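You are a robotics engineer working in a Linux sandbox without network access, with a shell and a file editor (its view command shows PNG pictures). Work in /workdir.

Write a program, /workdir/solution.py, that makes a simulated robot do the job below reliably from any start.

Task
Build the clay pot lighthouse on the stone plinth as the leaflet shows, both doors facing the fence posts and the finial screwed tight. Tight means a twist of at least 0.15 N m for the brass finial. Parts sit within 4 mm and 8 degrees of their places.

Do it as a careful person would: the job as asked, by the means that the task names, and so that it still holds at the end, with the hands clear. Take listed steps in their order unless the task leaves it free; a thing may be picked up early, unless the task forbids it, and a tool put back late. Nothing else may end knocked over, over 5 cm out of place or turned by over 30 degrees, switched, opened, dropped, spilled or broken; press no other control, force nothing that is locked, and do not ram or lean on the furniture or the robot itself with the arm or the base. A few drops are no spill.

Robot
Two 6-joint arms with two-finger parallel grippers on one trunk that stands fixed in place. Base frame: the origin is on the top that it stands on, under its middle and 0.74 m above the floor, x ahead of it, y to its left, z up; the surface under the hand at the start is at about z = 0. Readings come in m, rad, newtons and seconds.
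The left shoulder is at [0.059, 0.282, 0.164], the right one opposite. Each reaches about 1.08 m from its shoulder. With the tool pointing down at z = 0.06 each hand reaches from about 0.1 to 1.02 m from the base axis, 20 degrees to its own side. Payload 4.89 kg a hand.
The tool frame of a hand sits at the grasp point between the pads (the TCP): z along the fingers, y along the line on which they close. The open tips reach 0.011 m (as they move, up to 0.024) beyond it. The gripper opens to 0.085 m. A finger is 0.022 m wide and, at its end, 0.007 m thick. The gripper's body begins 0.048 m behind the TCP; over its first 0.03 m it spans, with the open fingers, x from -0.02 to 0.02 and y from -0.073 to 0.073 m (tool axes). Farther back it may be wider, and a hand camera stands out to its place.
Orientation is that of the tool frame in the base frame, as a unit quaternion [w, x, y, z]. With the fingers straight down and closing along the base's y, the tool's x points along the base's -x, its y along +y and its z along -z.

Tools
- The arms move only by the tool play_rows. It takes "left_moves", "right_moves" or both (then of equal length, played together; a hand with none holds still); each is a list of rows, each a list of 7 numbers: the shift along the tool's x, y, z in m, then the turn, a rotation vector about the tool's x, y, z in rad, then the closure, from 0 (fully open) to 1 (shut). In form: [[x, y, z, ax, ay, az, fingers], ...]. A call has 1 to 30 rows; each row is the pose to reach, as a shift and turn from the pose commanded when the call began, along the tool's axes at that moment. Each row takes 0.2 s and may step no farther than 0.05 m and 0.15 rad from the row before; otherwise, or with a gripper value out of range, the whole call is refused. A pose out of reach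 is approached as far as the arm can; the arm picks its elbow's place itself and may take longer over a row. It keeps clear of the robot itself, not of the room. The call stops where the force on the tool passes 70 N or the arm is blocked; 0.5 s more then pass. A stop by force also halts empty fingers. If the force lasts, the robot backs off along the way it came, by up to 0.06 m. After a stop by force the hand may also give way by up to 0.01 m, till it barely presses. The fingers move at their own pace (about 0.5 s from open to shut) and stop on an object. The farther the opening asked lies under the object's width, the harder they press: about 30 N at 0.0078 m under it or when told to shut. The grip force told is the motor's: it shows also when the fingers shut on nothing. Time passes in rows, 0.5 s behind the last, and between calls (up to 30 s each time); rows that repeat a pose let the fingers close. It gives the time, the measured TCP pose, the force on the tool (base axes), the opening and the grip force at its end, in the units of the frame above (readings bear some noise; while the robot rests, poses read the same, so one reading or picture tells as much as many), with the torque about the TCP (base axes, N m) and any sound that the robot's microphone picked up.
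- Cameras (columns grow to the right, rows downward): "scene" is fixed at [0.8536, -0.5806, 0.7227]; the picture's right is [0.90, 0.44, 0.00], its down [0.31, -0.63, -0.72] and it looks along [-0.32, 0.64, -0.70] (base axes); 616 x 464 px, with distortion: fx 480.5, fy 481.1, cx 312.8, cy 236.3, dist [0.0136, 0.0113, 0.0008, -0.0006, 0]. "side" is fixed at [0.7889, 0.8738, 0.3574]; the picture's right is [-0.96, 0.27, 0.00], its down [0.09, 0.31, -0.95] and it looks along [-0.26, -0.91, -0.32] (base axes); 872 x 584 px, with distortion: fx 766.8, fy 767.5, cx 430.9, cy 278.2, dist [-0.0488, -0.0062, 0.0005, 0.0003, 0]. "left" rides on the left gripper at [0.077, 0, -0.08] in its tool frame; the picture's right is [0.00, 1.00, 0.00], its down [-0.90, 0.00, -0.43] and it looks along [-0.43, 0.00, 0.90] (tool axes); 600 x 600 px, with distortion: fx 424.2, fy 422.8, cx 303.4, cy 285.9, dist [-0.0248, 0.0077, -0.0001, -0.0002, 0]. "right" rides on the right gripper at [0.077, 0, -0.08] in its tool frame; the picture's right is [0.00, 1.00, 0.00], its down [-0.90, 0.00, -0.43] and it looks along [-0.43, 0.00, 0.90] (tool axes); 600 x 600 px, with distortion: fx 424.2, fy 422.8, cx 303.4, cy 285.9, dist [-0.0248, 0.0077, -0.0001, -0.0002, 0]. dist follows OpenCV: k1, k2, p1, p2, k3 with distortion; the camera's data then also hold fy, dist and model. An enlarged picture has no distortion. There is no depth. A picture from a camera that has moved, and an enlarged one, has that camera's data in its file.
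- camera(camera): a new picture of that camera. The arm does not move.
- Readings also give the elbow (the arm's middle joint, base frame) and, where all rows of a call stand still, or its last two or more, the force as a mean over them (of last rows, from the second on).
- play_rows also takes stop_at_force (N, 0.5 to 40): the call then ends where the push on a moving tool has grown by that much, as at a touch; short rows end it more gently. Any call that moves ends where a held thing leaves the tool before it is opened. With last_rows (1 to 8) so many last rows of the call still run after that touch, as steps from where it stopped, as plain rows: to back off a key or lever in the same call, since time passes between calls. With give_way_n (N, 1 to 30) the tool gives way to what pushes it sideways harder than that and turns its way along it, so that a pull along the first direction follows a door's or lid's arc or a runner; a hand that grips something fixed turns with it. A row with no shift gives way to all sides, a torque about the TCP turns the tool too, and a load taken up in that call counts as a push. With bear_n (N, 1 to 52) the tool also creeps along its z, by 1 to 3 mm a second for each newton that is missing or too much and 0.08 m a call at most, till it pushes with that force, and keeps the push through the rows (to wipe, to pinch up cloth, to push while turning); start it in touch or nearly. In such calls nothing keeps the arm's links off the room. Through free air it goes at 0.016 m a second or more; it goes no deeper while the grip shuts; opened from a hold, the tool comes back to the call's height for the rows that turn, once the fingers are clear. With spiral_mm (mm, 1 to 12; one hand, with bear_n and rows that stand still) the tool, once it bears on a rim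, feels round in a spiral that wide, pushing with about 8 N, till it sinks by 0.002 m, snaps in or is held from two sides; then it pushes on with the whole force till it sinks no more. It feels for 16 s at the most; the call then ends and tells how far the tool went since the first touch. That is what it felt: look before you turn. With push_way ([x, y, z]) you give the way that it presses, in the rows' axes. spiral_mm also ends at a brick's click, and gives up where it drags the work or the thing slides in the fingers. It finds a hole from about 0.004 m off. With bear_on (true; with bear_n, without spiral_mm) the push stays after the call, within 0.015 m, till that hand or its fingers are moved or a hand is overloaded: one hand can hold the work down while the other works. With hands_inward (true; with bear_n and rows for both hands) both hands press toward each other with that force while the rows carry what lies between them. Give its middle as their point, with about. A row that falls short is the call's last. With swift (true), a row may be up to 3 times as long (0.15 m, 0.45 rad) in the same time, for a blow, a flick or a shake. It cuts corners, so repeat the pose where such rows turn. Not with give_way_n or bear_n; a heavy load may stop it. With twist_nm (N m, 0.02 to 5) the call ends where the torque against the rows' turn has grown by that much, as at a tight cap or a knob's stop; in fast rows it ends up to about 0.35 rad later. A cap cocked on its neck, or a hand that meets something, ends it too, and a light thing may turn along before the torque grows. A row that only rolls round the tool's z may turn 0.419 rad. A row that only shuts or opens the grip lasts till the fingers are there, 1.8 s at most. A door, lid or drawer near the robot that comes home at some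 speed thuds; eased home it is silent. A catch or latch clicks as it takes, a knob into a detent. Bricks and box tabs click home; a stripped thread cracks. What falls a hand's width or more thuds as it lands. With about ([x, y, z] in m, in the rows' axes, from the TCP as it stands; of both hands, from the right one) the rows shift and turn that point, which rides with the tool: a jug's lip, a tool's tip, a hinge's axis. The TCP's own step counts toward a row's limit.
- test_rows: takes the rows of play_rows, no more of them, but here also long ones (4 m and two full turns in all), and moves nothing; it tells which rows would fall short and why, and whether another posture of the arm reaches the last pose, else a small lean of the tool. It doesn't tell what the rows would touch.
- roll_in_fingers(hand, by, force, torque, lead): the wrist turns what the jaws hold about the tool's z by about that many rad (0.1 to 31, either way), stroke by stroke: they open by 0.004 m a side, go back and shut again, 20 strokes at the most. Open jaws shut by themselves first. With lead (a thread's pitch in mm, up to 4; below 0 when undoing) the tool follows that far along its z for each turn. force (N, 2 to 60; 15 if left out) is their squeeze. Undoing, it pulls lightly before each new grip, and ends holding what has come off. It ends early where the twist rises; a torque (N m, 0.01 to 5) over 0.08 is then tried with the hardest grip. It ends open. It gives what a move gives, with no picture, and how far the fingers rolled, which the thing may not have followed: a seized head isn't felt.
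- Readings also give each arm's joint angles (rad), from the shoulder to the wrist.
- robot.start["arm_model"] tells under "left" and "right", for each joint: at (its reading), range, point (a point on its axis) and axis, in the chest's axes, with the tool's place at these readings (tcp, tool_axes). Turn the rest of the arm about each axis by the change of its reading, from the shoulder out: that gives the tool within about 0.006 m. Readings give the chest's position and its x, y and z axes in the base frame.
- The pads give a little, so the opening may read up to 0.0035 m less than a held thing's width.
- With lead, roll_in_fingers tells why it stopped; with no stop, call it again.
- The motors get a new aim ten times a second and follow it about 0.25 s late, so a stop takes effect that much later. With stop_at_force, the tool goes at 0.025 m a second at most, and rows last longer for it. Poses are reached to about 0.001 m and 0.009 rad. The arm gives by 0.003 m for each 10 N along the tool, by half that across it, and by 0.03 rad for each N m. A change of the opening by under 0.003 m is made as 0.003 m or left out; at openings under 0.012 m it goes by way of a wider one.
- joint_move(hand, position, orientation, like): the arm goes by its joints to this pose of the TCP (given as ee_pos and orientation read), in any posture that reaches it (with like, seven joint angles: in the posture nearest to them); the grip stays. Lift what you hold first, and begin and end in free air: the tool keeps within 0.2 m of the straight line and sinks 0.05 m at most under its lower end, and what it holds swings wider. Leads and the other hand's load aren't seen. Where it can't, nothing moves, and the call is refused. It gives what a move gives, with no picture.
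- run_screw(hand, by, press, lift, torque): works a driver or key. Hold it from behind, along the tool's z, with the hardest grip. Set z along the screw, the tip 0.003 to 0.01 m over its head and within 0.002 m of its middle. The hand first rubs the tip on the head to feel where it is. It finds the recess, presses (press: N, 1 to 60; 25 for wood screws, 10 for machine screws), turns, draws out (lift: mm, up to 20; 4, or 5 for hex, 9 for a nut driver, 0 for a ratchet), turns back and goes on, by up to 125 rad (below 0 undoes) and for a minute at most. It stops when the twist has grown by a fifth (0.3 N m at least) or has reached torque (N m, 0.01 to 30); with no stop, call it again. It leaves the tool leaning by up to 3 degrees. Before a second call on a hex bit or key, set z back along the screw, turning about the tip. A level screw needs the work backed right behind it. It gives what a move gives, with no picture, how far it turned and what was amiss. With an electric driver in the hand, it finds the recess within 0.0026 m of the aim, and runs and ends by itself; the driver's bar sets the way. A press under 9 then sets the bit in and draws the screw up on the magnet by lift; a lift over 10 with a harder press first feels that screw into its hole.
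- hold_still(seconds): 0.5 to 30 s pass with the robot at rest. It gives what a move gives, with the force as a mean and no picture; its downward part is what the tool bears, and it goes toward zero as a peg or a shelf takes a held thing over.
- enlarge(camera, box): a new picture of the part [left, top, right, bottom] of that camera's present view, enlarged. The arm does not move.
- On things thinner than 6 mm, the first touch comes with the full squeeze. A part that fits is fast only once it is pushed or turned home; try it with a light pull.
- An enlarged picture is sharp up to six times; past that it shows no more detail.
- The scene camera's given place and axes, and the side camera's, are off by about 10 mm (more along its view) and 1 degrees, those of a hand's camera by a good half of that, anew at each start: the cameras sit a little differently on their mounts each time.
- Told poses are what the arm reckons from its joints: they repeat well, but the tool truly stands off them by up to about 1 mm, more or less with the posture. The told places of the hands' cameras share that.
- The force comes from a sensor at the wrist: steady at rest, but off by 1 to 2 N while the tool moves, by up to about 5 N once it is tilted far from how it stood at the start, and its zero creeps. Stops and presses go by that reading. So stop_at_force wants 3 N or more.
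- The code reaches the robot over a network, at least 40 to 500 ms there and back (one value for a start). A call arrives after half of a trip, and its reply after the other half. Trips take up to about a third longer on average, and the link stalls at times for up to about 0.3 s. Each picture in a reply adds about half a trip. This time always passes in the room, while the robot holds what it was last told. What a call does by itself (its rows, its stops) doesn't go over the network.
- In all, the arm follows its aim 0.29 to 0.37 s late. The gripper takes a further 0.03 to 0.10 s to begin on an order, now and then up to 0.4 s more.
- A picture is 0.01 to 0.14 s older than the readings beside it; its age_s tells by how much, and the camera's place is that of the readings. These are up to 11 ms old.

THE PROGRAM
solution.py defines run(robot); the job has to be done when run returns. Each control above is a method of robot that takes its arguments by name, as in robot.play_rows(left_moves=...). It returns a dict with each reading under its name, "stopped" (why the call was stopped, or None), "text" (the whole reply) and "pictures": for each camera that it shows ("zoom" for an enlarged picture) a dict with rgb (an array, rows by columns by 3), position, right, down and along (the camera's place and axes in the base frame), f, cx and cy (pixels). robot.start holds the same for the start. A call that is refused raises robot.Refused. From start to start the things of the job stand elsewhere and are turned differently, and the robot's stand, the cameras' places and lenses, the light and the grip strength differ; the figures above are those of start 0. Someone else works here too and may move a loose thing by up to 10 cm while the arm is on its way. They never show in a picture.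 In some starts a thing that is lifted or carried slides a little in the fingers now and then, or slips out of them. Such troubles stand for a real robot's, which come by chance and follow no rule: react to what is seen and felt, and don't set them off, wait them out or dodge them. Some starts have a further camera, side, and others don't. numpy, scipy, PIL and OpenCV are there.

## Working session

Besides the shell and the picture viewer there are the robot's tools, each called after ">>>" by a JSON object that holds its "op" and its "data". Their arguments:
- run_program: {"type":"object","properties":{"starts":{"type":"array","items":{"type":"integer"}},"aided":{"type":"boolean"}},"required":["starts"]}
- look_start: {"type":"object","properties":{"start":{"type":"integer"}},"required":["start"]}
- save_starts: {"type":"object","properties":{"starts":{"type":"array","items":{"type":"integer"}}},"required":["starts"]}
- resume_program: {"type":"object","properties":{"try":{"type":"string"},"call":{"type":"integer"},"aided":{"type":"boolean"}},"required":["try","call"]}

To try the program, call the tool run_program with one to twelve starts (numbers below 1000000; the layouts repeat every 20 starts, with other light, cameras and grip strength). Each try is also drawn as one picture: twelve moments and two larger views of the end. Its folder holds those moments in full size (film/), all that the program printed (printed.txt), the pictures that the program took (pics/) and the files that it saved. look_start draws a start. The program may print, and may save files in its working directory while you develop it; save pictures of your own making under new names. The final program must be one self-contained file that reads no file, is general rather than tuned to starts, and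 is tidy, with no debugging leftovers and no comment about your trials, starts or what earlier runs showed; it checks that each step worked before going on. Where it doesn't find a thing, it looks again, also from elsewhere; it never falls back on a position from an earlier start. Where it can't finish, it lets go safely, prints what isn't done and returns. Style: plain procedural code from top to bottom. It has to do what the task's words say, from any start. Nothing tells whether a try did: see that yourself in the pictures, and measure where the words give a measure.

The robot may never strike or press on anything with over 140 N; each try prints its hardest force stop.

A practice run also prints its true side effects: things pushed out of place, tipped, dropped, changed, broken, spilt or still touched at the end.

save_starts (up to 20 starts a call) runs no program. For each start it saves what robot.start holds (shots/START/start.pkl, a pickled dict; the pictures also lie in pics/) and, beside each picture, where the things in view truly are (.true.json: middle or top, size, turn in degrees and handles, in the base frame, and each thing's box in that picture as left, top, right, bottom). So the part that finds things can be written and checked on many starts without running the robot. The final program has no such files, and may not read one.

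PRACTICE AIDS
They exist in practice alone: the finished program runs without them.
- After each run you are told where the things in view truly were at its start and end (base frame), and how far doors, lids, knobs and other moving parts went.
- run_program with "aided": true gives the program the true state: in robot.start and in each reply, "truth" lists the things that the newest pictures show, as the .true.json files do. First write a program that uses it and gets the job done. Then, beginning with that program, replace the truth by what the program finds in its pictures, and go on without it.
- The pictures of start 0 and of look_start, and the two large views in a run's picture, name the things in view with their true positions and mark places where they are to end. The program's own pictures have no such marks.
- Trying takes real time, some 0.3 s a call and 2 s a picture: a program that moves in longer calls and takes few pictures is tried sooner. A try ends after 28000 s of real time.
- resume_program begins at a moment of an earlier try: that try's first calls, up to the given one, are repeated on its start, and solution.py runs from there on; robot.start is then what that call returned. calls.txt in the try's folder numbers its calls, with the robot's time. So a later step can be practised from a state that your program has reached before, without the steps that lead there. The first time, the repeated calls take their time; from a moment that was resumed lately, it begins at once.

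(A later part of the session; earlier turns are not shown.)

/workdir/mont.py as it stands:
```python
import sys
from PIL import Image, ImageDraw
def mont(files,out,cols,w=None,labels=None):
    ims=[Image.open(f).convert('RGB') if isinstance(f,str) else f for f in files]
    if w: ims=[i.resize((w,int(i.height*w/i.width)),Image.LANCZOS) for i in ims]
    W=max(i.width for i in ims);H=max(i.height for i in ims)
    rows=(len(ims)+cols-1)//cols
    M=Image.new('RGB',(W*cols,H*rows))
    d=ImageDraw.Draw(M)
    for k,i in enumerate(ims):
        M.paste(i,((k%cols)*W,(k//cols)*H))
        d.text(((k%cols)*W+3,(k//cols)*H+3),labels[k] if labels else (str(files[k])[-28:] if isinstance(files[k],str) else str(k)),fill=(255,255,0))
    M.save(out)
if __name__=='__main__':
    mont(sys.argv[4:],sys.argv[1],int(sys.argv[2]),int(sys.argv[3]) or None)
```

View /tmp/a.png

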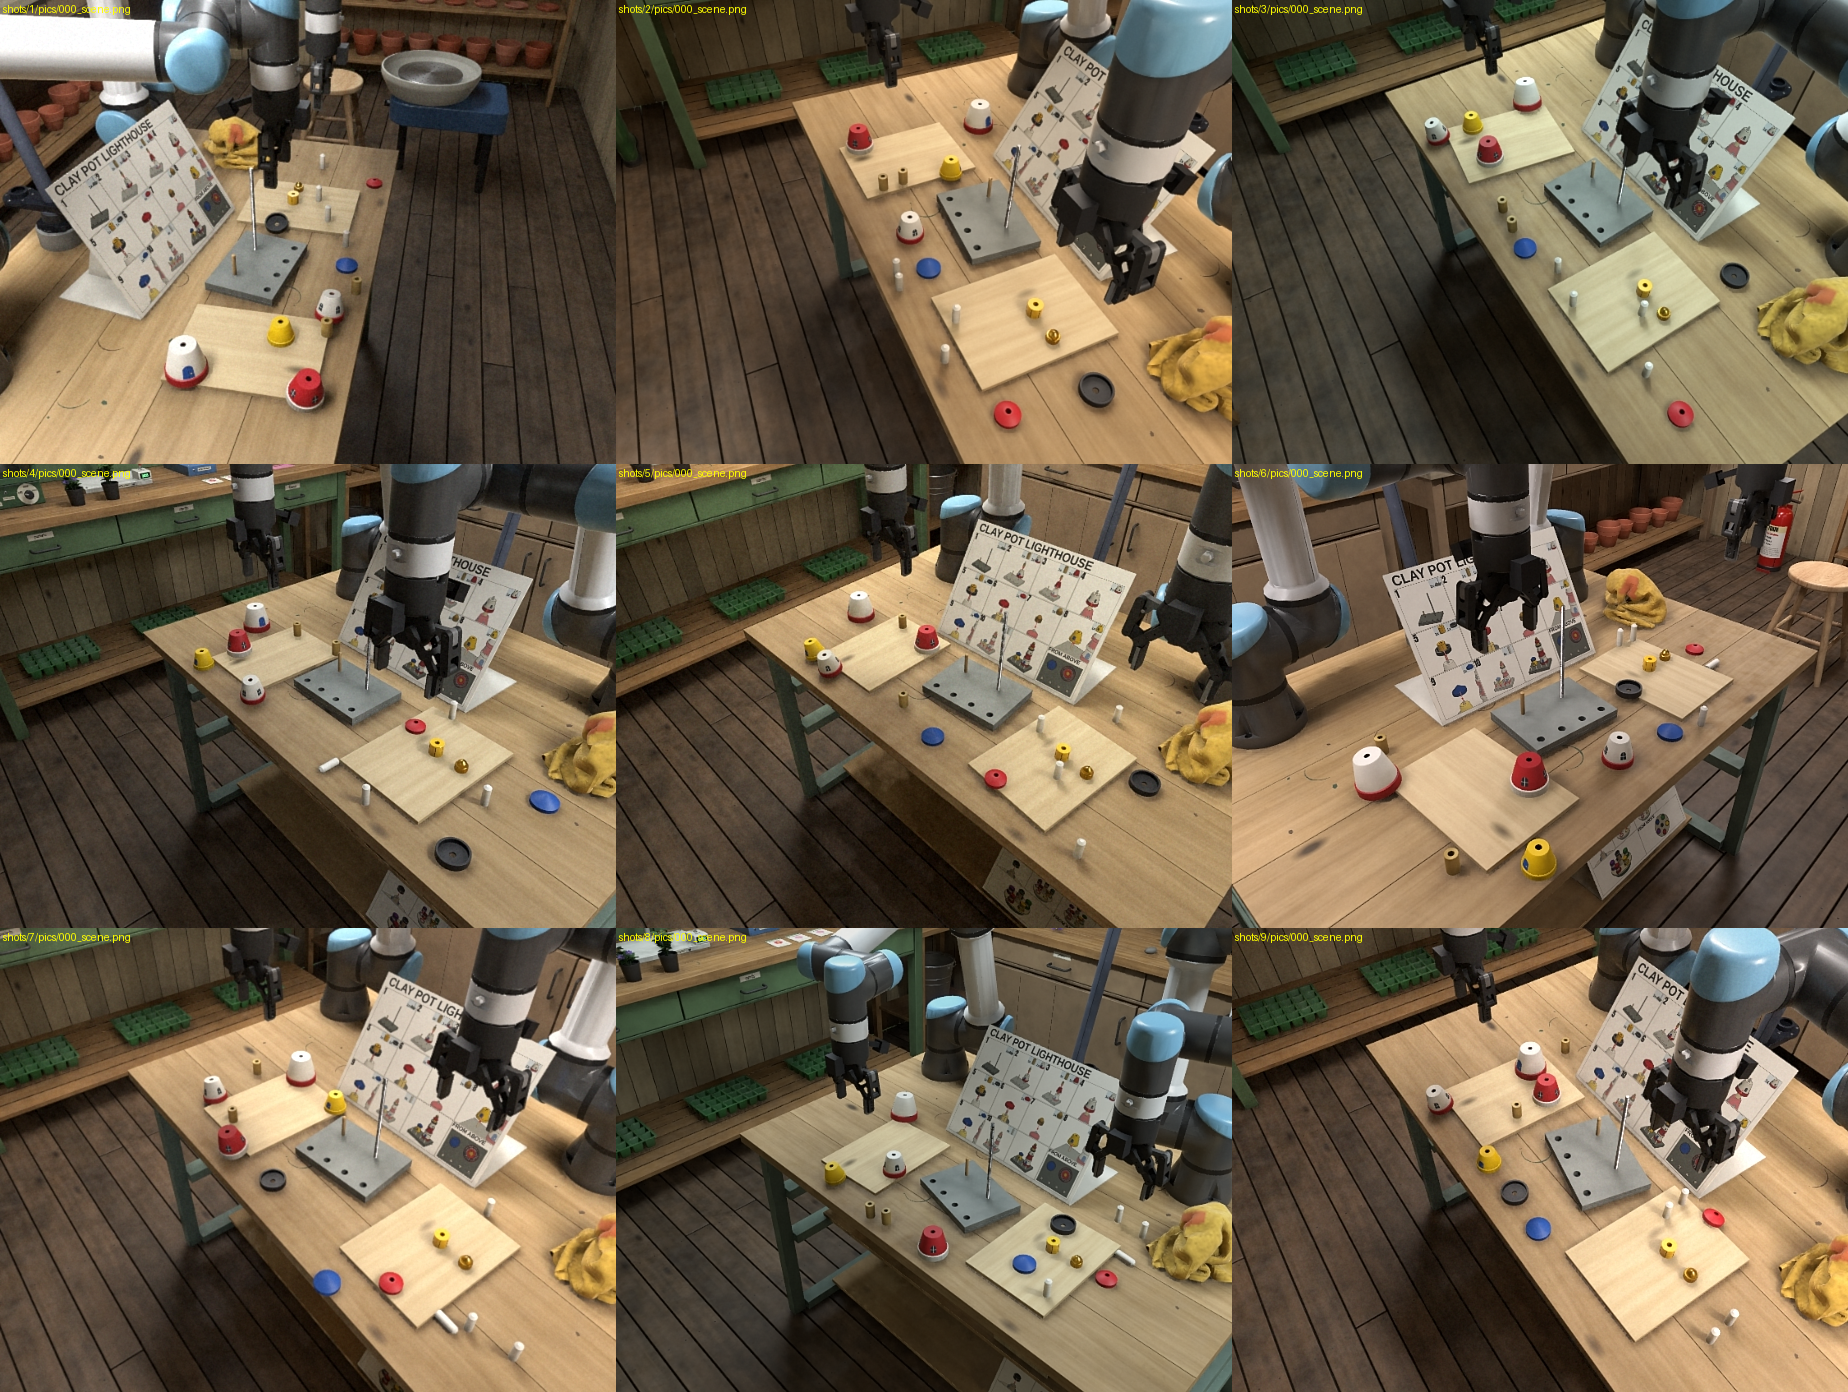

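View /tmp/b.png

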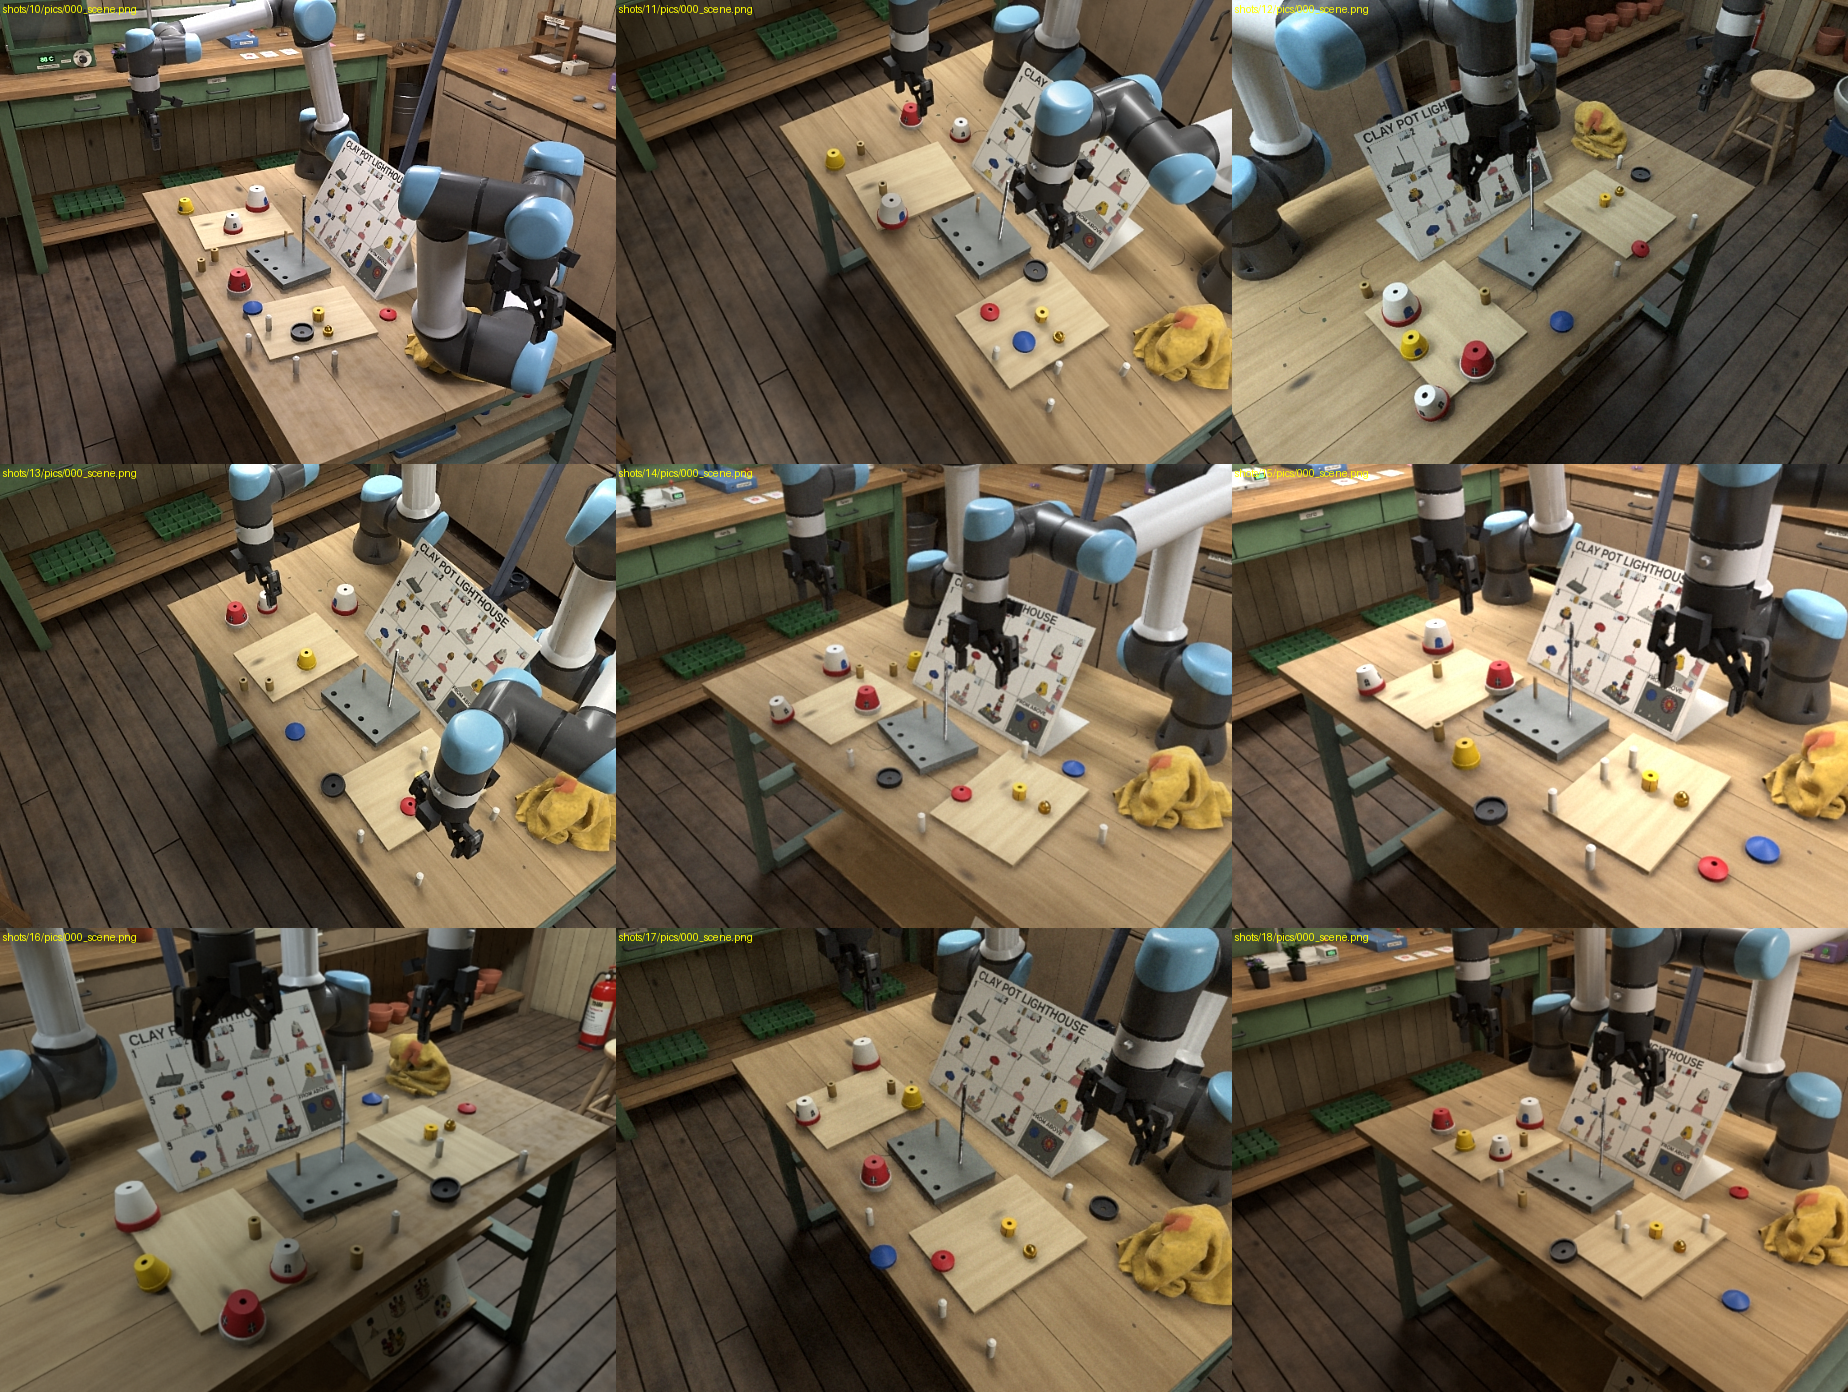

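```bash
cd /workdir; cat > tru.py <<'E'
import json,glob,os
def truth(s):
    out=[]
    for f in sorted(glob.glob(f'/workdir/shots/{s}/pics/*.true.json')):
        for t in json.load(open(f))['things']:
            if not any(o['name']==t['name'] and o['centre']==t['centre'] for o in out): out.append(t)
    return out
E
python3 - <<'E'
from tru import *
import collections
T=collections.defaultdict(list)
for s in range(20):
    tt=truth(s)
    for t in tt: T[t['name']].append((s,t))
    if len(tt)!=16: print(s,len(tt))
for n,l in T.items():
    print(n, set(tuple(t['size']) for s,t in l))
    print('  '+' | '.join('%d: %d,%d,%d y%d%s'%(s,*[round(c*1000) for c in t['centre']],t['yaw'],(' T%d'%t['tilt']) if t['tilt'] else '') for s,t in l))
print(set(k for l in T.values() for s,t in l for k in t))
import pickle
for s in range(20):
    p=pickle.load(open(f'shots/{s}/start.pkl','rb'))
    print(s,p['left_ee_pos'],p['left_orientation'],p['right_ee_pos'],p['right_orientation'],p['chest position'],list(p['pictures']),p['pictures']['left']['f'],p['pictures']['left']['rgb'].shape,p['pictures']['right']['f'])
E
cat > solution.py <<'E'
def run(robot):
    r=robot.enlarge(camera='scene',box=[310,40,560,260])
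    r=robot.enlarge(camera='scene',box=[350,60,440,130])
    r=robot.enlarge(camera='scene',box=[425,85,515,165])
    r=robot.enlarge(camera='scene',box=[330,100,420,170])
    r=robot.enlarge(camera='scene',box=[410,130,500,200])
    r=robot.enlarge(camera='scene',box=[320,140,410,220])
    r=robot.enlarge(camera='scene',box=[390,170,480,250])
    print(r['text']); print({k:v for k,v in r['pictures']['zoom'].items() if k!='rgb'}, r['pictures']['zoom']['rgb'].shape)
    print(dir(robot))
E
```

```text
stone plinth {(0.2, 0.15, 0.224)}
  0: 466,29,112 y91 | 1: 466,-14,112 y82 | 2: 446,14,112 y86 | 3: 442,10,112 y95 | 4: 470,-17,112 y91 | 5: 463,18,112 y94 | 6: 449,-17,112 y83 | 7: 462,87,112 y98 | 8: 473,61,112 y75 | 9: 460,13,112 y77 | 10: 404,84,112 y97 | 11: 460,0,112 y90 | 12: 460,19,112 y101 | 13: 444,55,112 y96 | 14: 468,-12,112 y76 | 15: 455,97,112 y89 | 16: 473,5,112 y79 | 17: 474,75,112 y87 | 18: 463,104,112 y93 | 19: 457,58,112 y82
white tower pot {(0.076, 0.076, 0.066)}
  0: 292,-249,33 y-128 | 1: 425,-326,42 y31 | 2: 296,-309,33 y-159 | 3: 407,-366,40 y55 T11 | 4: 446,-426,33 y178 | 5: 440,-436,33 y54 | 6: 365,-364,38 y-91 T8 | 7: 381,-208,42 y-73 | 8: 338,-305,38 y35 T8 | 9: 420,-295,42 y90 | 10: 357,-244,42 y-144 | 11: 611,-159,42 y-161 | 12: 410,-292,42 y91 | 13: 291,-268,33 y81 | 14: 416,-411,33 y-177 | 15: 400,-310,33 y149 | 16: 340,-326,38 y-78 T9 | 17: 424,-333,38 y26 T8 | 18: 367,-178,42 y116 | 19: 445,-121,42 y-38
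cane spacer {(0.021, 0.021, 0.036)}
  0: 568,-346,18 y-46 | 0: 367,-107,27 y-79 | 1: 647,-182,27 y7 | 1: 682,-40,18 y97 | 2: 560,-170,27 y164 | 2: 608,-168,27 y-177 | 3: 640,-23,18 y80 | 3: 632,-82,18 y39 | 4: 382,-156,27 y52 | 4: 396,-301,27 y-22 | 5: 605,-73,18 y-169 | 5: 403,-303,27 y7 | 6: 294,-307,18 y63 | 6: 594,-378,18 y161 | 7: 449,-303,18 y130 | 7: 602,-169,27 y119 | 8: 665,-11,18 y-103 | 8: 676,-53,18 y137 | 9: 526,-187,27 y102 | 9: 307,-312,18 y167 | 10: 576,-23,18 y-80 | 10: 624,10,18 y116 | 11: 566,-399,18 y-45 | 11: 590,-240,27 y162 | 12: 317,-318,18 y65 | 12: 508,-155,27 y-55 | 13: 625,-126,27 y-121 | 13: 676,-169,18 y-119 | 14: 404,-326,27 y-81 | 14: 325,-282,18 y-18 | 15: 630,-15,18 y80 | 15: 494,-191,27 y180 | 16: 668,-112,18 y-40 | 16: 515,-198,27 y60 | 17: 560,-255,27 y-84 | 17: 436,-183,27 y-7 | 18: 619,81,18 y115 | 18: 456,-101,27 y9 | 19: 535,-310,18 y17 | 19: 670,-259,18 y80
red tower pot {(0.066, 0.066, 0.055)}
  0: 502,-145,37 y91 | 1: 643,-337,34 y-1 T13 | 2: 607,-333,37 y-85 | 3: 585,-232,37 y-125 | 4: 564,-327,37 y44 | 5: 422,-189,37 y124 | 6: 553,-185,37 y-106 | 7: 654,-92,33 y-86 T11 | 8: 655,125,28 y-177 | 9: 440,-198,37 y-110 | 10: 565,135,28 y-41 | 11: 391,-429,28 y162 | 12: 611,-259,37 y-91 | 13: 572,-392,28 y76 | 14: 485,-199,37 y3 | 15: 432,-57,37 y-6 | 16: 658,-316,33 y37 T10 | 17: 613,43,28 y-82 | 18: 548,-324,28 y-48 | 19: 613,16,28 y-49
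small tower pot {(0.058, 0.058, 0.051)}
  0: 612,-227,35 y69 | 1: 644,-123,30 y91 T11 | 2: 606,-20,26 y47 | 3: 663,-367,30 y14 T11 | 4: 648,-135,30 y-33 T10 | 5: 654,-289,31 y10 T13 | 6: 614,-24,26 y-77 | 7: 591,-273,31 y-38 T11 | 8: 534,-130,35 y-69 | 9: 655,-313,31 y14 T12 | 10: 477,-143,35 y-50 | 11: 306,-312,26 y117 | 12: 614,-363,31 y67 T11 | 13: 475,-389,26 y128 | 14: 653,-321,31 y-39 T13 | 15: 622,-259,31 y8 T13 | 16: 614,-205,35 y-84 | 17: 647,-210,35 y59 | 18: 531,-102,35 y103 | 19: 678,-176,26 y99
gallery saucer {(0.055, 0.055, 0.014)}
  0: 632,82,7 y-144 | 1: 465,148,16 y27 T19 | 2: 466,421,7 y-39 | 3: 318,313,7 y-57 | 4: 640,426,7 y56 | 5: 434,415,7 y161 | 6: 503,151,16 y178 | 7: 635,38,7 y35 | 8: 406,279,16 y39 | 9: 640,-14,7 y41 | 10: 502,375,16 y168 | 11: 416,155,16 y155 | 12: 467,424,7 y-99 | 13: 651,192,13 y-49 T12 | 14: 619,30,7 y105 | 15: 699,204,7 y18 | 16: 637,139,13 y-61 T14 | 17: 285,366,7 y61 | 18: 670,263,12 y-126 T12 | 19: 399,334,16 y11
lantern bead {(0.028, 0.028, 0.026)}
  0: 472,303,22 y91 | 1: 480,255,22 y90 | 2: 480,255,22 y90 | 3: 499,249,22 y91 | 4: 480,255,22 y90 | 5: 492,269,22 y84 | 6: 480,255,22 y90 | 7: 480,355,22 y90 | 8: 480,305,22 y90 | 9: 480,255,22 y90 | 10: 441,340,22 y85 | 11: 480,255,22 y90 | 12: 480,255,22 y90 | 13: 484,294,22 y88 | 14: 474,260,22 y93 | 15: 481,359,22 y93 | 16: 494,264,22 y87 | 17: 480,305,22 y90 | 18: 497,354,22 y90 | 19: 499,291,22 y90
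lantern roof {(0.042, 0.042, 0.016)}
  0: 533,423,8 y57 | 1: 664,401,8 y-134 | 2: 616,400,8 y-92 | 3: 589,467,8 y129 | 4: 453,178,17 y-61 | 5: 631,216,17 y-30 | 6: 502,407,8 y72 | 7: 614,366,17 y82 | 8: 466,428,8 y-96 | 9: 357,250,14 y-105 T20 | 10: 277,395,8 y-88 | 11: 567,186,17 y115 | 12: 641,194,15 y-179 T21 | 13: 543,329,17 y-28 | 14: 553,176,17 y40 | 15: 560,525,8 y-97 | 16: 460,433,8 y-76 | 17: 620,291,17 y-89 | 18: 234,381,8 y119 | 19: 598,309,17 y38
cottage pot {(0.052, 0.052, 0.042)}
  0: 495,-280,30 y72 | 1: 566,-211,30 y-142 | 2: 449,-155,30 y-117 | 3: 572,-349,30 y-76 | 4: 663,-338,21 y99 | 5: 642,-369,26 y90 T12 | 6: 678,-288,21 y-15 | 7: 387,-66,30 y93 | 8: 654,-215,25 y-42 T11 | 9: 644,-110,21 y109 | 10: 566,-327,21 y122 | 11: 644,-401,21 y-51 | 12: 501,-322,30 y81 | 13: 501,-145,30 y57 | 14: 254,-269,21 y-77 | 15: 639,73,21 y12 | 16: 494,-374,27 y-14 T15 | 17: 417,-119,30 y39 | 18: 569,-196,30 y-130 | 19: 385,-234,30 y-61
cottage roof {(0.048, 0.048, 0.024)}
  0: 610,421,17 y177 T12 | 1: 650,39,12 y-21 | 2: 609,81,12 y40 | 3: 643,36,12 y70 | 4: 429,454,12 y-69 | 5: 631,46,12 y36 | 6: 639,103,12 y-74 | 7: 697,294,12 y121 | 8: 558,293,21 y-153 | 9: 647,80,12 y-74 | 10: 570,238,21 y46 | 11: 548,283,21 y-58 | 12: 649,-75,12 y162 | 13: 641,18,12 y-155 | 14: 318,285,12 y-51 | 15: 477,560,12 y-14 | 16: 285,300,12 y-150 | 17: 700,217,12 y-21 | 18: 533,565,12 y150 | 19: 633,173,18 y22 T16
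fence post {(0.014, 0.014, 0.044)}
  0: 382,371,31 y17 | 0: 615,167,22 y57 | 0: 673,286,22 y-18 | 0: 658,187,22 y-132 | 1: 636,114,22 y36 | 1: 514,456,22 y-11 | 1: 540,276,31 y-134 | 1: 579,192,31 y-141 | 2: 670,68,22 y-136 | 2: 665,274,22 y112 | 2: 678,103,22 y161 | 2: 616,215,31 y-112 | 3: 613,117,22 y158 | 3: 532,286,31 y-83 | 3: 632,201,31 y-15 | 3: 596,382,22 y-76 | 4: 370,204,31 y53 | 4: 511,390,22 y174 | 4: 661,149,7 y90 T90 | 4: 668,258,22 y139 | 5: 465,194,31 y180 | 5: 651,412,22 y-131 | 5: 315,286,22 y13 | 5: 543,293,31 y-105 | 6: 570,373,7 y178 T90 | 6: 376,333,31 y-133 | 6: 367,292,31 y-9 | 6: 666,169,22 y46 | 7: 349,358,22 y-124 | 7: 566,499,22 y-6 | 7: 589,472,7 y178 T90 | 7: 549,574,22 y-31 | 8: 302,413,22 y-125 | 8: 591,373,31 y157 | 8: 390,425,7 y174 T90 | 8: 294,348,22 y-170 | 9: 430,196,31 y146 | 9: 384,190,31 y-30 | 9: 480,411,22 y166 | 9: 528,416,22 y24 | 10: 565,473,22 y75 | 10: 629,360,22 y154 | 10: 566,328,31 y105 | 10: 481,494,22 y-22 | 11: 417,445,22 y68 | 11: 529,369,22 y-28 | 11: 620,278,31 y67 | 11: 593,422,22 y169 | 12: 646,101,22 y67 | 12: 242,269,22 y36 | 12: 678,350,22 y-156 | 12: 403,409,22 y-96 | 13: 676,328,22 y15 | 13: 633,466,22 y-77 | 13: 407,447,22 y-116 | 13: 438,249,31 y107 | 14: 645,-67,22 y-60 | 14: 673,182,22 y-131 | 14: 367,190,31 y118 | 14: 457,440,22 y76 | 15: 632,277,31 y93 | 15: 517,290,31 y33 | 15: 458,307,31 y154 | 15: 676,390,22 y133 | 16: 649,-6,22 y178 | 16: 345,283,22 y-93 | 16: 554,220,31 y-147 | 16: 681,316,22 y-13 | 17: 655,466,22 y44 | 17: 678,369,22 y-57 | 17: 680,135,22 y-89 | 17: 326,304,22 y68 | 18: 536,285,31 y114 | 18: 559,325,31 y54 | 18: 416,414,31 y-111 | 18: 604,-12,22 y-55 | 19: 268,350,22 y25 | 19: 677,237,7 y-90 T90 | 19: 567,440,22 y-129 | 19: 682,320,22 y133
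brass finial {(0.024, 0.024, 0.024)}
  0: 471,363,21 y91 | 1: 480,315,21 y90 | 2: 480,315,21 y90 | 3: 498,309,21 y91 | 4: 480,315,21 y90 | 5: 498,329,21 y84 | 6: 480,315,21 y90 | 7: 480,415,21 y90 | 8: 480,365,21 y90 | 9: 480,315,21 y90 | 10: 447,400,21 y85 | 11: 480,315,21 y90 | 12: 480,315,21 y90 | 13: 487,354,21 y88 | 14: 471,320,21 y93 | 15: 478,419,21 y93 | 16: 498,324,21 y87 | 17: 480,365,21 y90 | 18: 497,414,21 y90 | 19: 499,351,21 y90
{'size', 'name', 'box', 'yaw', 'tilt', 'centre', 'foot_top_z'}
0 [0.5427, 0.2819, 0.3313] [0.0, 0.0, 1.0, 0.0] [0.525, -0.1983, 0.322] [0.0, 0.001, 1.0, 0.0] [-0.0001, 0.0001, 0.1641] ['scene', 'right', 'left', 'side'] 424.2 (600, 600, 3) 424.2
1 [0.5439, 0.2708, 0.2869] [0.001, 0.0, 1.0, 0.0] [0.5454, -0.1303, 0.3243] [0.0, -0.001, 1.0, -0.001] [0.0, -0.0002, 0.1641] ['scene', 'right', 'left', 'side'] 424.2 (600, 600, 3) 424.2
2 [0.5534, 0.3995, 0.3308] [0.0, 0.001, 1.0, 0.0] [0.5948, -0.1685, 0.2941] [-0.001, 0.0, 1.0, 0.0] [0.0, 0.0, 0.1638] ['scene', 'right', 'left', 'side'] 424.2 (600, 600, 3) 424.2
3 [0.5505, 0.2441, 0.3523] [0.0, 0.0, 1.0, 0.0] [0.5833, -0.223, 0.2883] [0.0, 0.0, 1.0, 0.0] [0.0001, 0.0001, 0.164] ['scene', 'right', 'left', 'side'] 424.2 (600, 600, 3) 424.2
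4 [0.6627, 0.3153, 0.2912] [-0.001, 0.0, 1.0, 0.0] [0.6057, -0.1294, 0.2817] [0.0, 0.0, 1.0, 0.0] [-0.0001, -0.0002, 0.1642] ['scene', 'right', 'left', 'side'] 424.2 (600, 600, 3) 424.2
5 [0.5744, 0.4279, 0.3489] [0.0, -0.001, 1.0, 0.0] [0.5334, -0.174, 0.2843] [0.0, 0.0, 1.0, 0.0] [-0.0, -0.0, 0.1638] ['scene', 'right', 'left', 'side'] 424.2 (600, 600, 3) 424.2
6 [0.6332, 0.2731, 0.3186] [0.0, 0.0, 1.0, 0.0] [0.5258, -0.1968, 0.2908] [0.001, 0.0, 1.0, 0.0] [-0.0001, -0.0001, 0.1642] ['scene', 'right', 'left', 'side'] 424.2 (600, 600, 3) 424.2
7 [0.4965, 0.3465, 0.331] [0.0, 0.001, 1.0, 0.0] [0.5466, -0.1285, 0.2983] [0.002, 0.001, 1.0, 0.002] [-0.0, 0.0001, 0.1642] ['scene', 'right', 'left', 'side'] 424.2 (600, 600, 3) 424.2
8 [0.489, 0.4246, 0.2608] [0.0, 0.0, 1.0, 0.0] [0.6344, -0.1324, 0.2505] [0.0, 0.0, 1.0, 0.0] [0.0, 0.0, 0.1641] ['scene', 'right', 'left', 'side'] 424.2 (600, 600, 3) 424.2
9 [0.5097, 0.2346, 0.317] [0.0, 0.0, 1.0, 0.0] [0.5711, -0.2492, 0.2823] [0.0, 0.0, 1.0, 0.0] [0.0, -0.0001, 0.164] ['scene', 'right', 'left', 'side'] 424.2 (600, 600, 3) 424.2
10 [0.3409, 0.8292, 0.3244] [0.0, 0.0, 1.0, 0.0] [0.6535, -0.2821, 0.2717] [0.0, 0.0, 1.0, 0.0] [-0.0001, 0.0, 0.1642] ['scene', 'right', 'left', 'side'] 424.2 (600, 600, 3) 424.2
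11 [0.5168, 0.2166, 0.3234] [0.0, 0.001, 1.0, 0.0] [0.5198, -0.2109, 0.3008] [0.0, 0.0, 1.0, -0.001] [-0.0, -0.0, 0.164] ['scene', 'right', 'left', 'side'] 424.2 (600, 600, 3) 424.2
12 [0.6012, 0.4443, 0.2768] [0.0, 0.0, 1.0, 0.0] [0.5456, -0.13, 0.3343] [-0.002, -0.002, 1.0, 0.0] [-0.0001, 0.0, 0.1639] ['scene', 'right', 'left', 'side'] 424.2 (600, 600, 3) 424.2
13 [0.629, 0.4677, 0.2485] [0.0, 0.0, 1.0, 0.0] [0.5937, -0.18, 0.2851] [0.0, 0.001, 1.0, 0.0] [-0.0002, 0.0002, 0.164] ['scene', 'right', 'left', 'side'] 424.2 (600, 600, 3) 424.2
14 [0.5288, 0.1898, 0.2941] [0.001, 0.0, 1.0, 0.0] [0.5732, -0.2423, 0.3087] [0.0, 0.0, 1.0, 0.0] [0.0, -0.0001, 0.1641] ['scene', 'right', 'left', 'side'] 424.2 (600, 600, 3) 424.2
15 [0.5739, 0.4655, 0.2869] [0.001, -0.001, 1.0, 0.0] [0.5599, -0.037, 0.2548] [0.0, 0.001, 1.0, 0.0] [-0.0001, 0.0001, 0.164] ['scene', 'right', 'left', 'side'] 424.2 (600, 600, 3) 424.2
16 [0.508, 0.2384, 0.2534] [0.0, 0.0, 1.0, 0.0] [0.5206, -0.209, 0.343] [0.0, 0.0, 1.0, 0.0] [-0.0, 0.0001, 0.1638] ['scene', 'right', 'left', 'side'] 424.2 (600, 600, 3) 424.2
17 [0.3956, 0.3979, 0.2689] [0.0, 0.0, 1.0, 0.0] [0.5569, -0.0691, 0.348] [0.0, 0.0, 1.0, 0.0] [-0.0, -0.0001, 0.1639] ['scene', 'right', 'left', 'side'] 424.2 (600, 600, 3) 424.2
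18 [0.5613, 0.3011, 0.3364] [-0.001, 0.001, 1.0, 0.0] [0.5371, -0.1602, 0.2853] [-0.001, -0.001, 1.0, -0.001] [0.0, -0.0001, 0.1639] ['scene', 'right', 'left', 'side'] 424.2 (600, 600, 3) 424.2
19 [0.541, 0.3318, 0.3511] [0.0, 0.0, 1.0, 0.0] [0.5498, -0.1106, 0.2929] [0.0, 0.0, 1.0, 0.001] [0.0, 0.0001, 0.1643] ['scene', 'right', 'left', 'side'] 424.2 (600, 600, 3) 424.2
```

>>> {"op": "run_program", "data": {"starts": [5]}}

```text
start 5: the program ran to its end; ended at 3 s after 7 calls; force stops 0; side effects: none; picture: runs/002_start5/film.png
truly, at the start (base frame, m): stone plinth middle [0.463, 0.018, 0.112], turned 94.0 degrees; white tower pot middle [0.44, -0.436, 0.033], turned 54.0 degrees; cane spacer middle [0.605, -0.073, 0.018], turned -169.0 degrees; red tower pot middle [0.422, -0.189, 0.037], turned 124.0 degrees; cane spacer middle [0.403, -0.303, 0.027], turned 7.0 degrees; small tower pot middle [0.654, -0.289, 0.031], turned 10.0 degrees; gallery saucer middle [0.434, 0.415, 0.007], turned 161.0 degrees; lantern bead middle [0.492, 0.269, 0.022], turned 84.0 degrees; lantern roof middle [0.631, 0.216, 0.017], turned -30.0 degrees; cottage pot middle [0.642, -0.369, 0.026], turned 90.0 degrees; cottage roof middle [0.631, 0.046, 0.012], turned 36.0 degrees; fence post middle [0.465, 0.194, 0.031], turned 180.0 degrees; fence post middle [0.651, 0.412, 0.022], turned -131.0 degrees; fence post middle [0.315, 0.286, 0.022], turned 13.0 degrees; fence post middle [0.543, 0.293, 0.031], turned -105.0 degrees; brass finial middle [0.498, 0.329, 0.021], turned 84.0 degrees
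truly, at the end (base frame, m): stone plinth middle [0.463, 0.018, 0.112], turned 94.0 degrees; white tower pot middle [0.44, -0.436, 0.033], turned 54.0 degrees; cane spacer middle [0.605, -0.073, 0.018], turned -169.0 degrees; red tower pot middle [0.422, -0.189, 0.037], turned 124.0 degrees; cane spacer middle [0.403, -0.303, 0.027], turned 7.0 degrees; small tower pot middle [0.654, -0.289, 0.031], turned 10.0 degrees; gallery saucer middle [0.434, 0.415, 0.007], turned 161.0 degrees; lantern bead middle [0.492, 0.269, 0.022], turned 84.0 degrees; lantern roof middle [0.631, 0.216, 0.017], turned -30.0 degrees; cottage pot middle [0.642, -0.369, 0.026], turned 90.0 degrees; cottage roof middle [0.631, 0.046, 0.012], turned 36.0 degrees; fence post middle [0.465, 0.194, 0.031], turned 180.0 degrees; fence post middle [0.651, 0.412, 0.022], turned -131.0 degrees; fence post middle [0.315, 0.286, 0.022], turned 13.0 degrees; fence post middle [0.543, 0.293, 0.031], turned -105.0 degrees; brass finial middle [0.498, 0.329, 0.021], turned 84.0 degrees
5.78 times; it has an f, cx and cy of its own
{'position': array([1.1372, 0.5716, 0.7487]), 'right': array([-0.7228,  0.691 ,  0.    ]), 'down': array([ 0.4569,  0.478 , -0.7502]), 'along': array([-0.5184, -0.5423, -0.6612]), 'f': 2925.3, 'cx': -398.3, 'cy': 382.7, 'age_s': 0.053} (462, 616, 3)
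['Refused', '__class__', '__delattr__', '__dict__', '__dir__', '__doc__', '__eq__', '__firstlineno__', '__format__', '__ge__', '__getattr__', '__getattribute__', '__getstate__', '__gt__', '__hash__', '__init__', '__init_subclass__', '__le__', '__lt__', '__module__', '__ne__', '__new__', '__reduce__', '__reduce_ex__', '__repr__', '__setattr__', '__sizeof__', '__static_attributes__', '__str__', '__subclasshook__', '__weakref__', '_answer', '_n', 'start']
```

```bash
cd /workdir; ls -R runs/002_start5; cat runs/002_start5/calls.txt; python3 mont.py /tmp/a.png 3 0 $(ls runs/002_start5/pics/*zoom*.png | tail -6)
```

```text
runs/002_start5:
calls.txt
film
film.png
pics
printed.txt
solution.py

runs/002_start5/film:
00_0s.png
01_0s.png
02_0s.png
03_0s.png
04_0s.png
05_0s.png
06_3s.png
07_3s.png
08_3s.png
09_3s.png
10_3s.png
11_3s.png

runs/002_start5/pics:
000_left.json
000_left.png
000_right.json
000_right.png
000_scene.json
000_scene.png
000_side.json
000_side.png
001_zoom.json
001_zoom.png
002_zoom.json
002_zoom.png
003_zoom.json
003_zoom.png
004_zoom.json
004_zoom.png
005_zoom.json
005_zoom.png
006_zoom.json
006_zoom.png
007_zoom.json
007_zoom.png
1 0.2 s enlarge
2 0.7 s enlarge
3 1.1 s enlarge
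4 1.6 s enlarge
5 2.0 s enlarge
6 2.4 s enlarge
7 2.9 s enlarge
```

View /tmp/a.png

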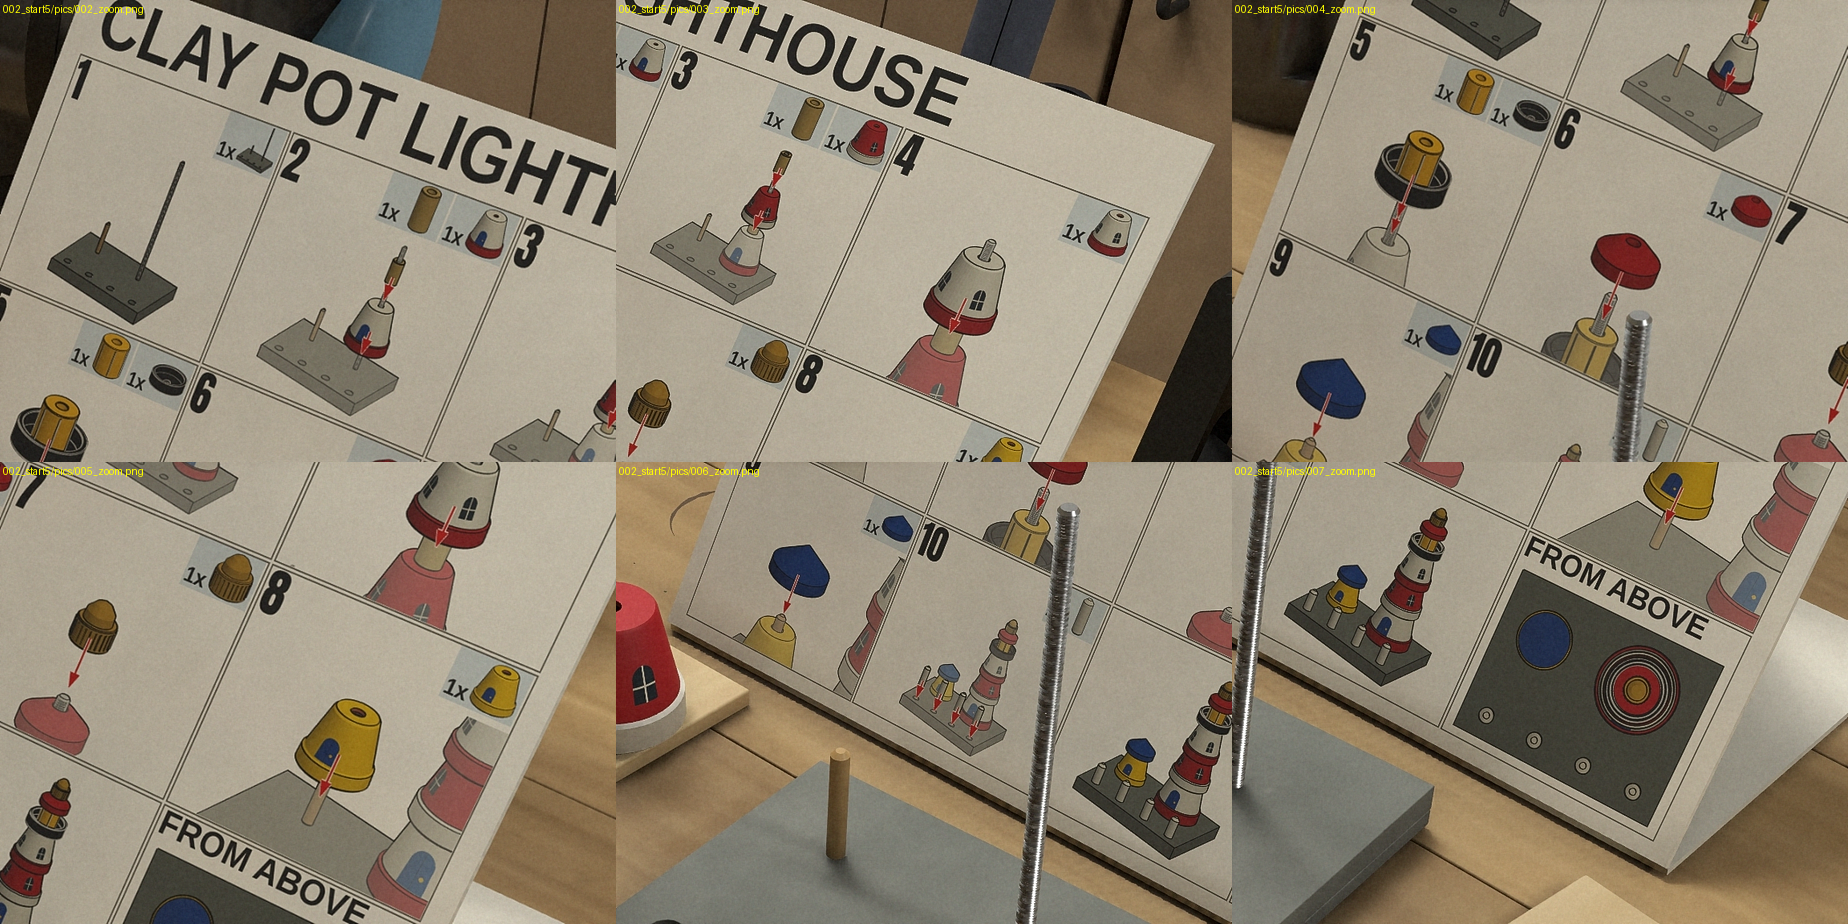

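>>> {"op": "look_start", "data": {"start": 4}}

```text
time: 0.0
left_ee_pos: [0.6627, 0.3153, 0.2912]
left_orientation: [-0.001, 0.0, 1.0, 0.0]
left_contact_force: [0.0, 0.0, 0.0]
left_wrist_torque: [0.0, 0.0, 0.0]
left_width: 0.0852
left_grasp_force: 0.1
left_joint angles: [-0.049, 0.255, 0.0, 1.422, 1.676, 1.571, -0.049]
left_elbow: [0.168, 0.4179, 0.5751]
right_ee_pos: [0.6057, -0.1294, 0.2817]
right_orientation: [0.0, 0.0, 1.0, 0.0]
right_contact_force: [0.0, 0.0, 0.0]
right_wrist_torque: [0.0, 0.0, 0.0]
right_width: 0.0852
right_grasp_force: 0.1
right_joint angles: [0.271, 0.272, 0.0, 1.426, 1.698, 1.571, 0.271]
right_elbow: [0.1679, -0.383, 0.573]
chest position: [-0.0001, -0.0002, 0.1642]
chest axes: [[1.0, -0.0002, 0.0], [0.0002, 1.0, 0.0], [0.0, 0.0, 1.0]]
pictures: runs/003_start4/pics/000_scene.png, runs/003_start4/pics/000_right.png, runs/003_start4/pics/000_left.png, runs/003_start4/pics/000_side.png
```

```bash
cd /workdir; python3 mont.py /tmp/a.png 2 0 shots/{4,7,9,13}/pics/000_side.png
```

```text
(no output)
```

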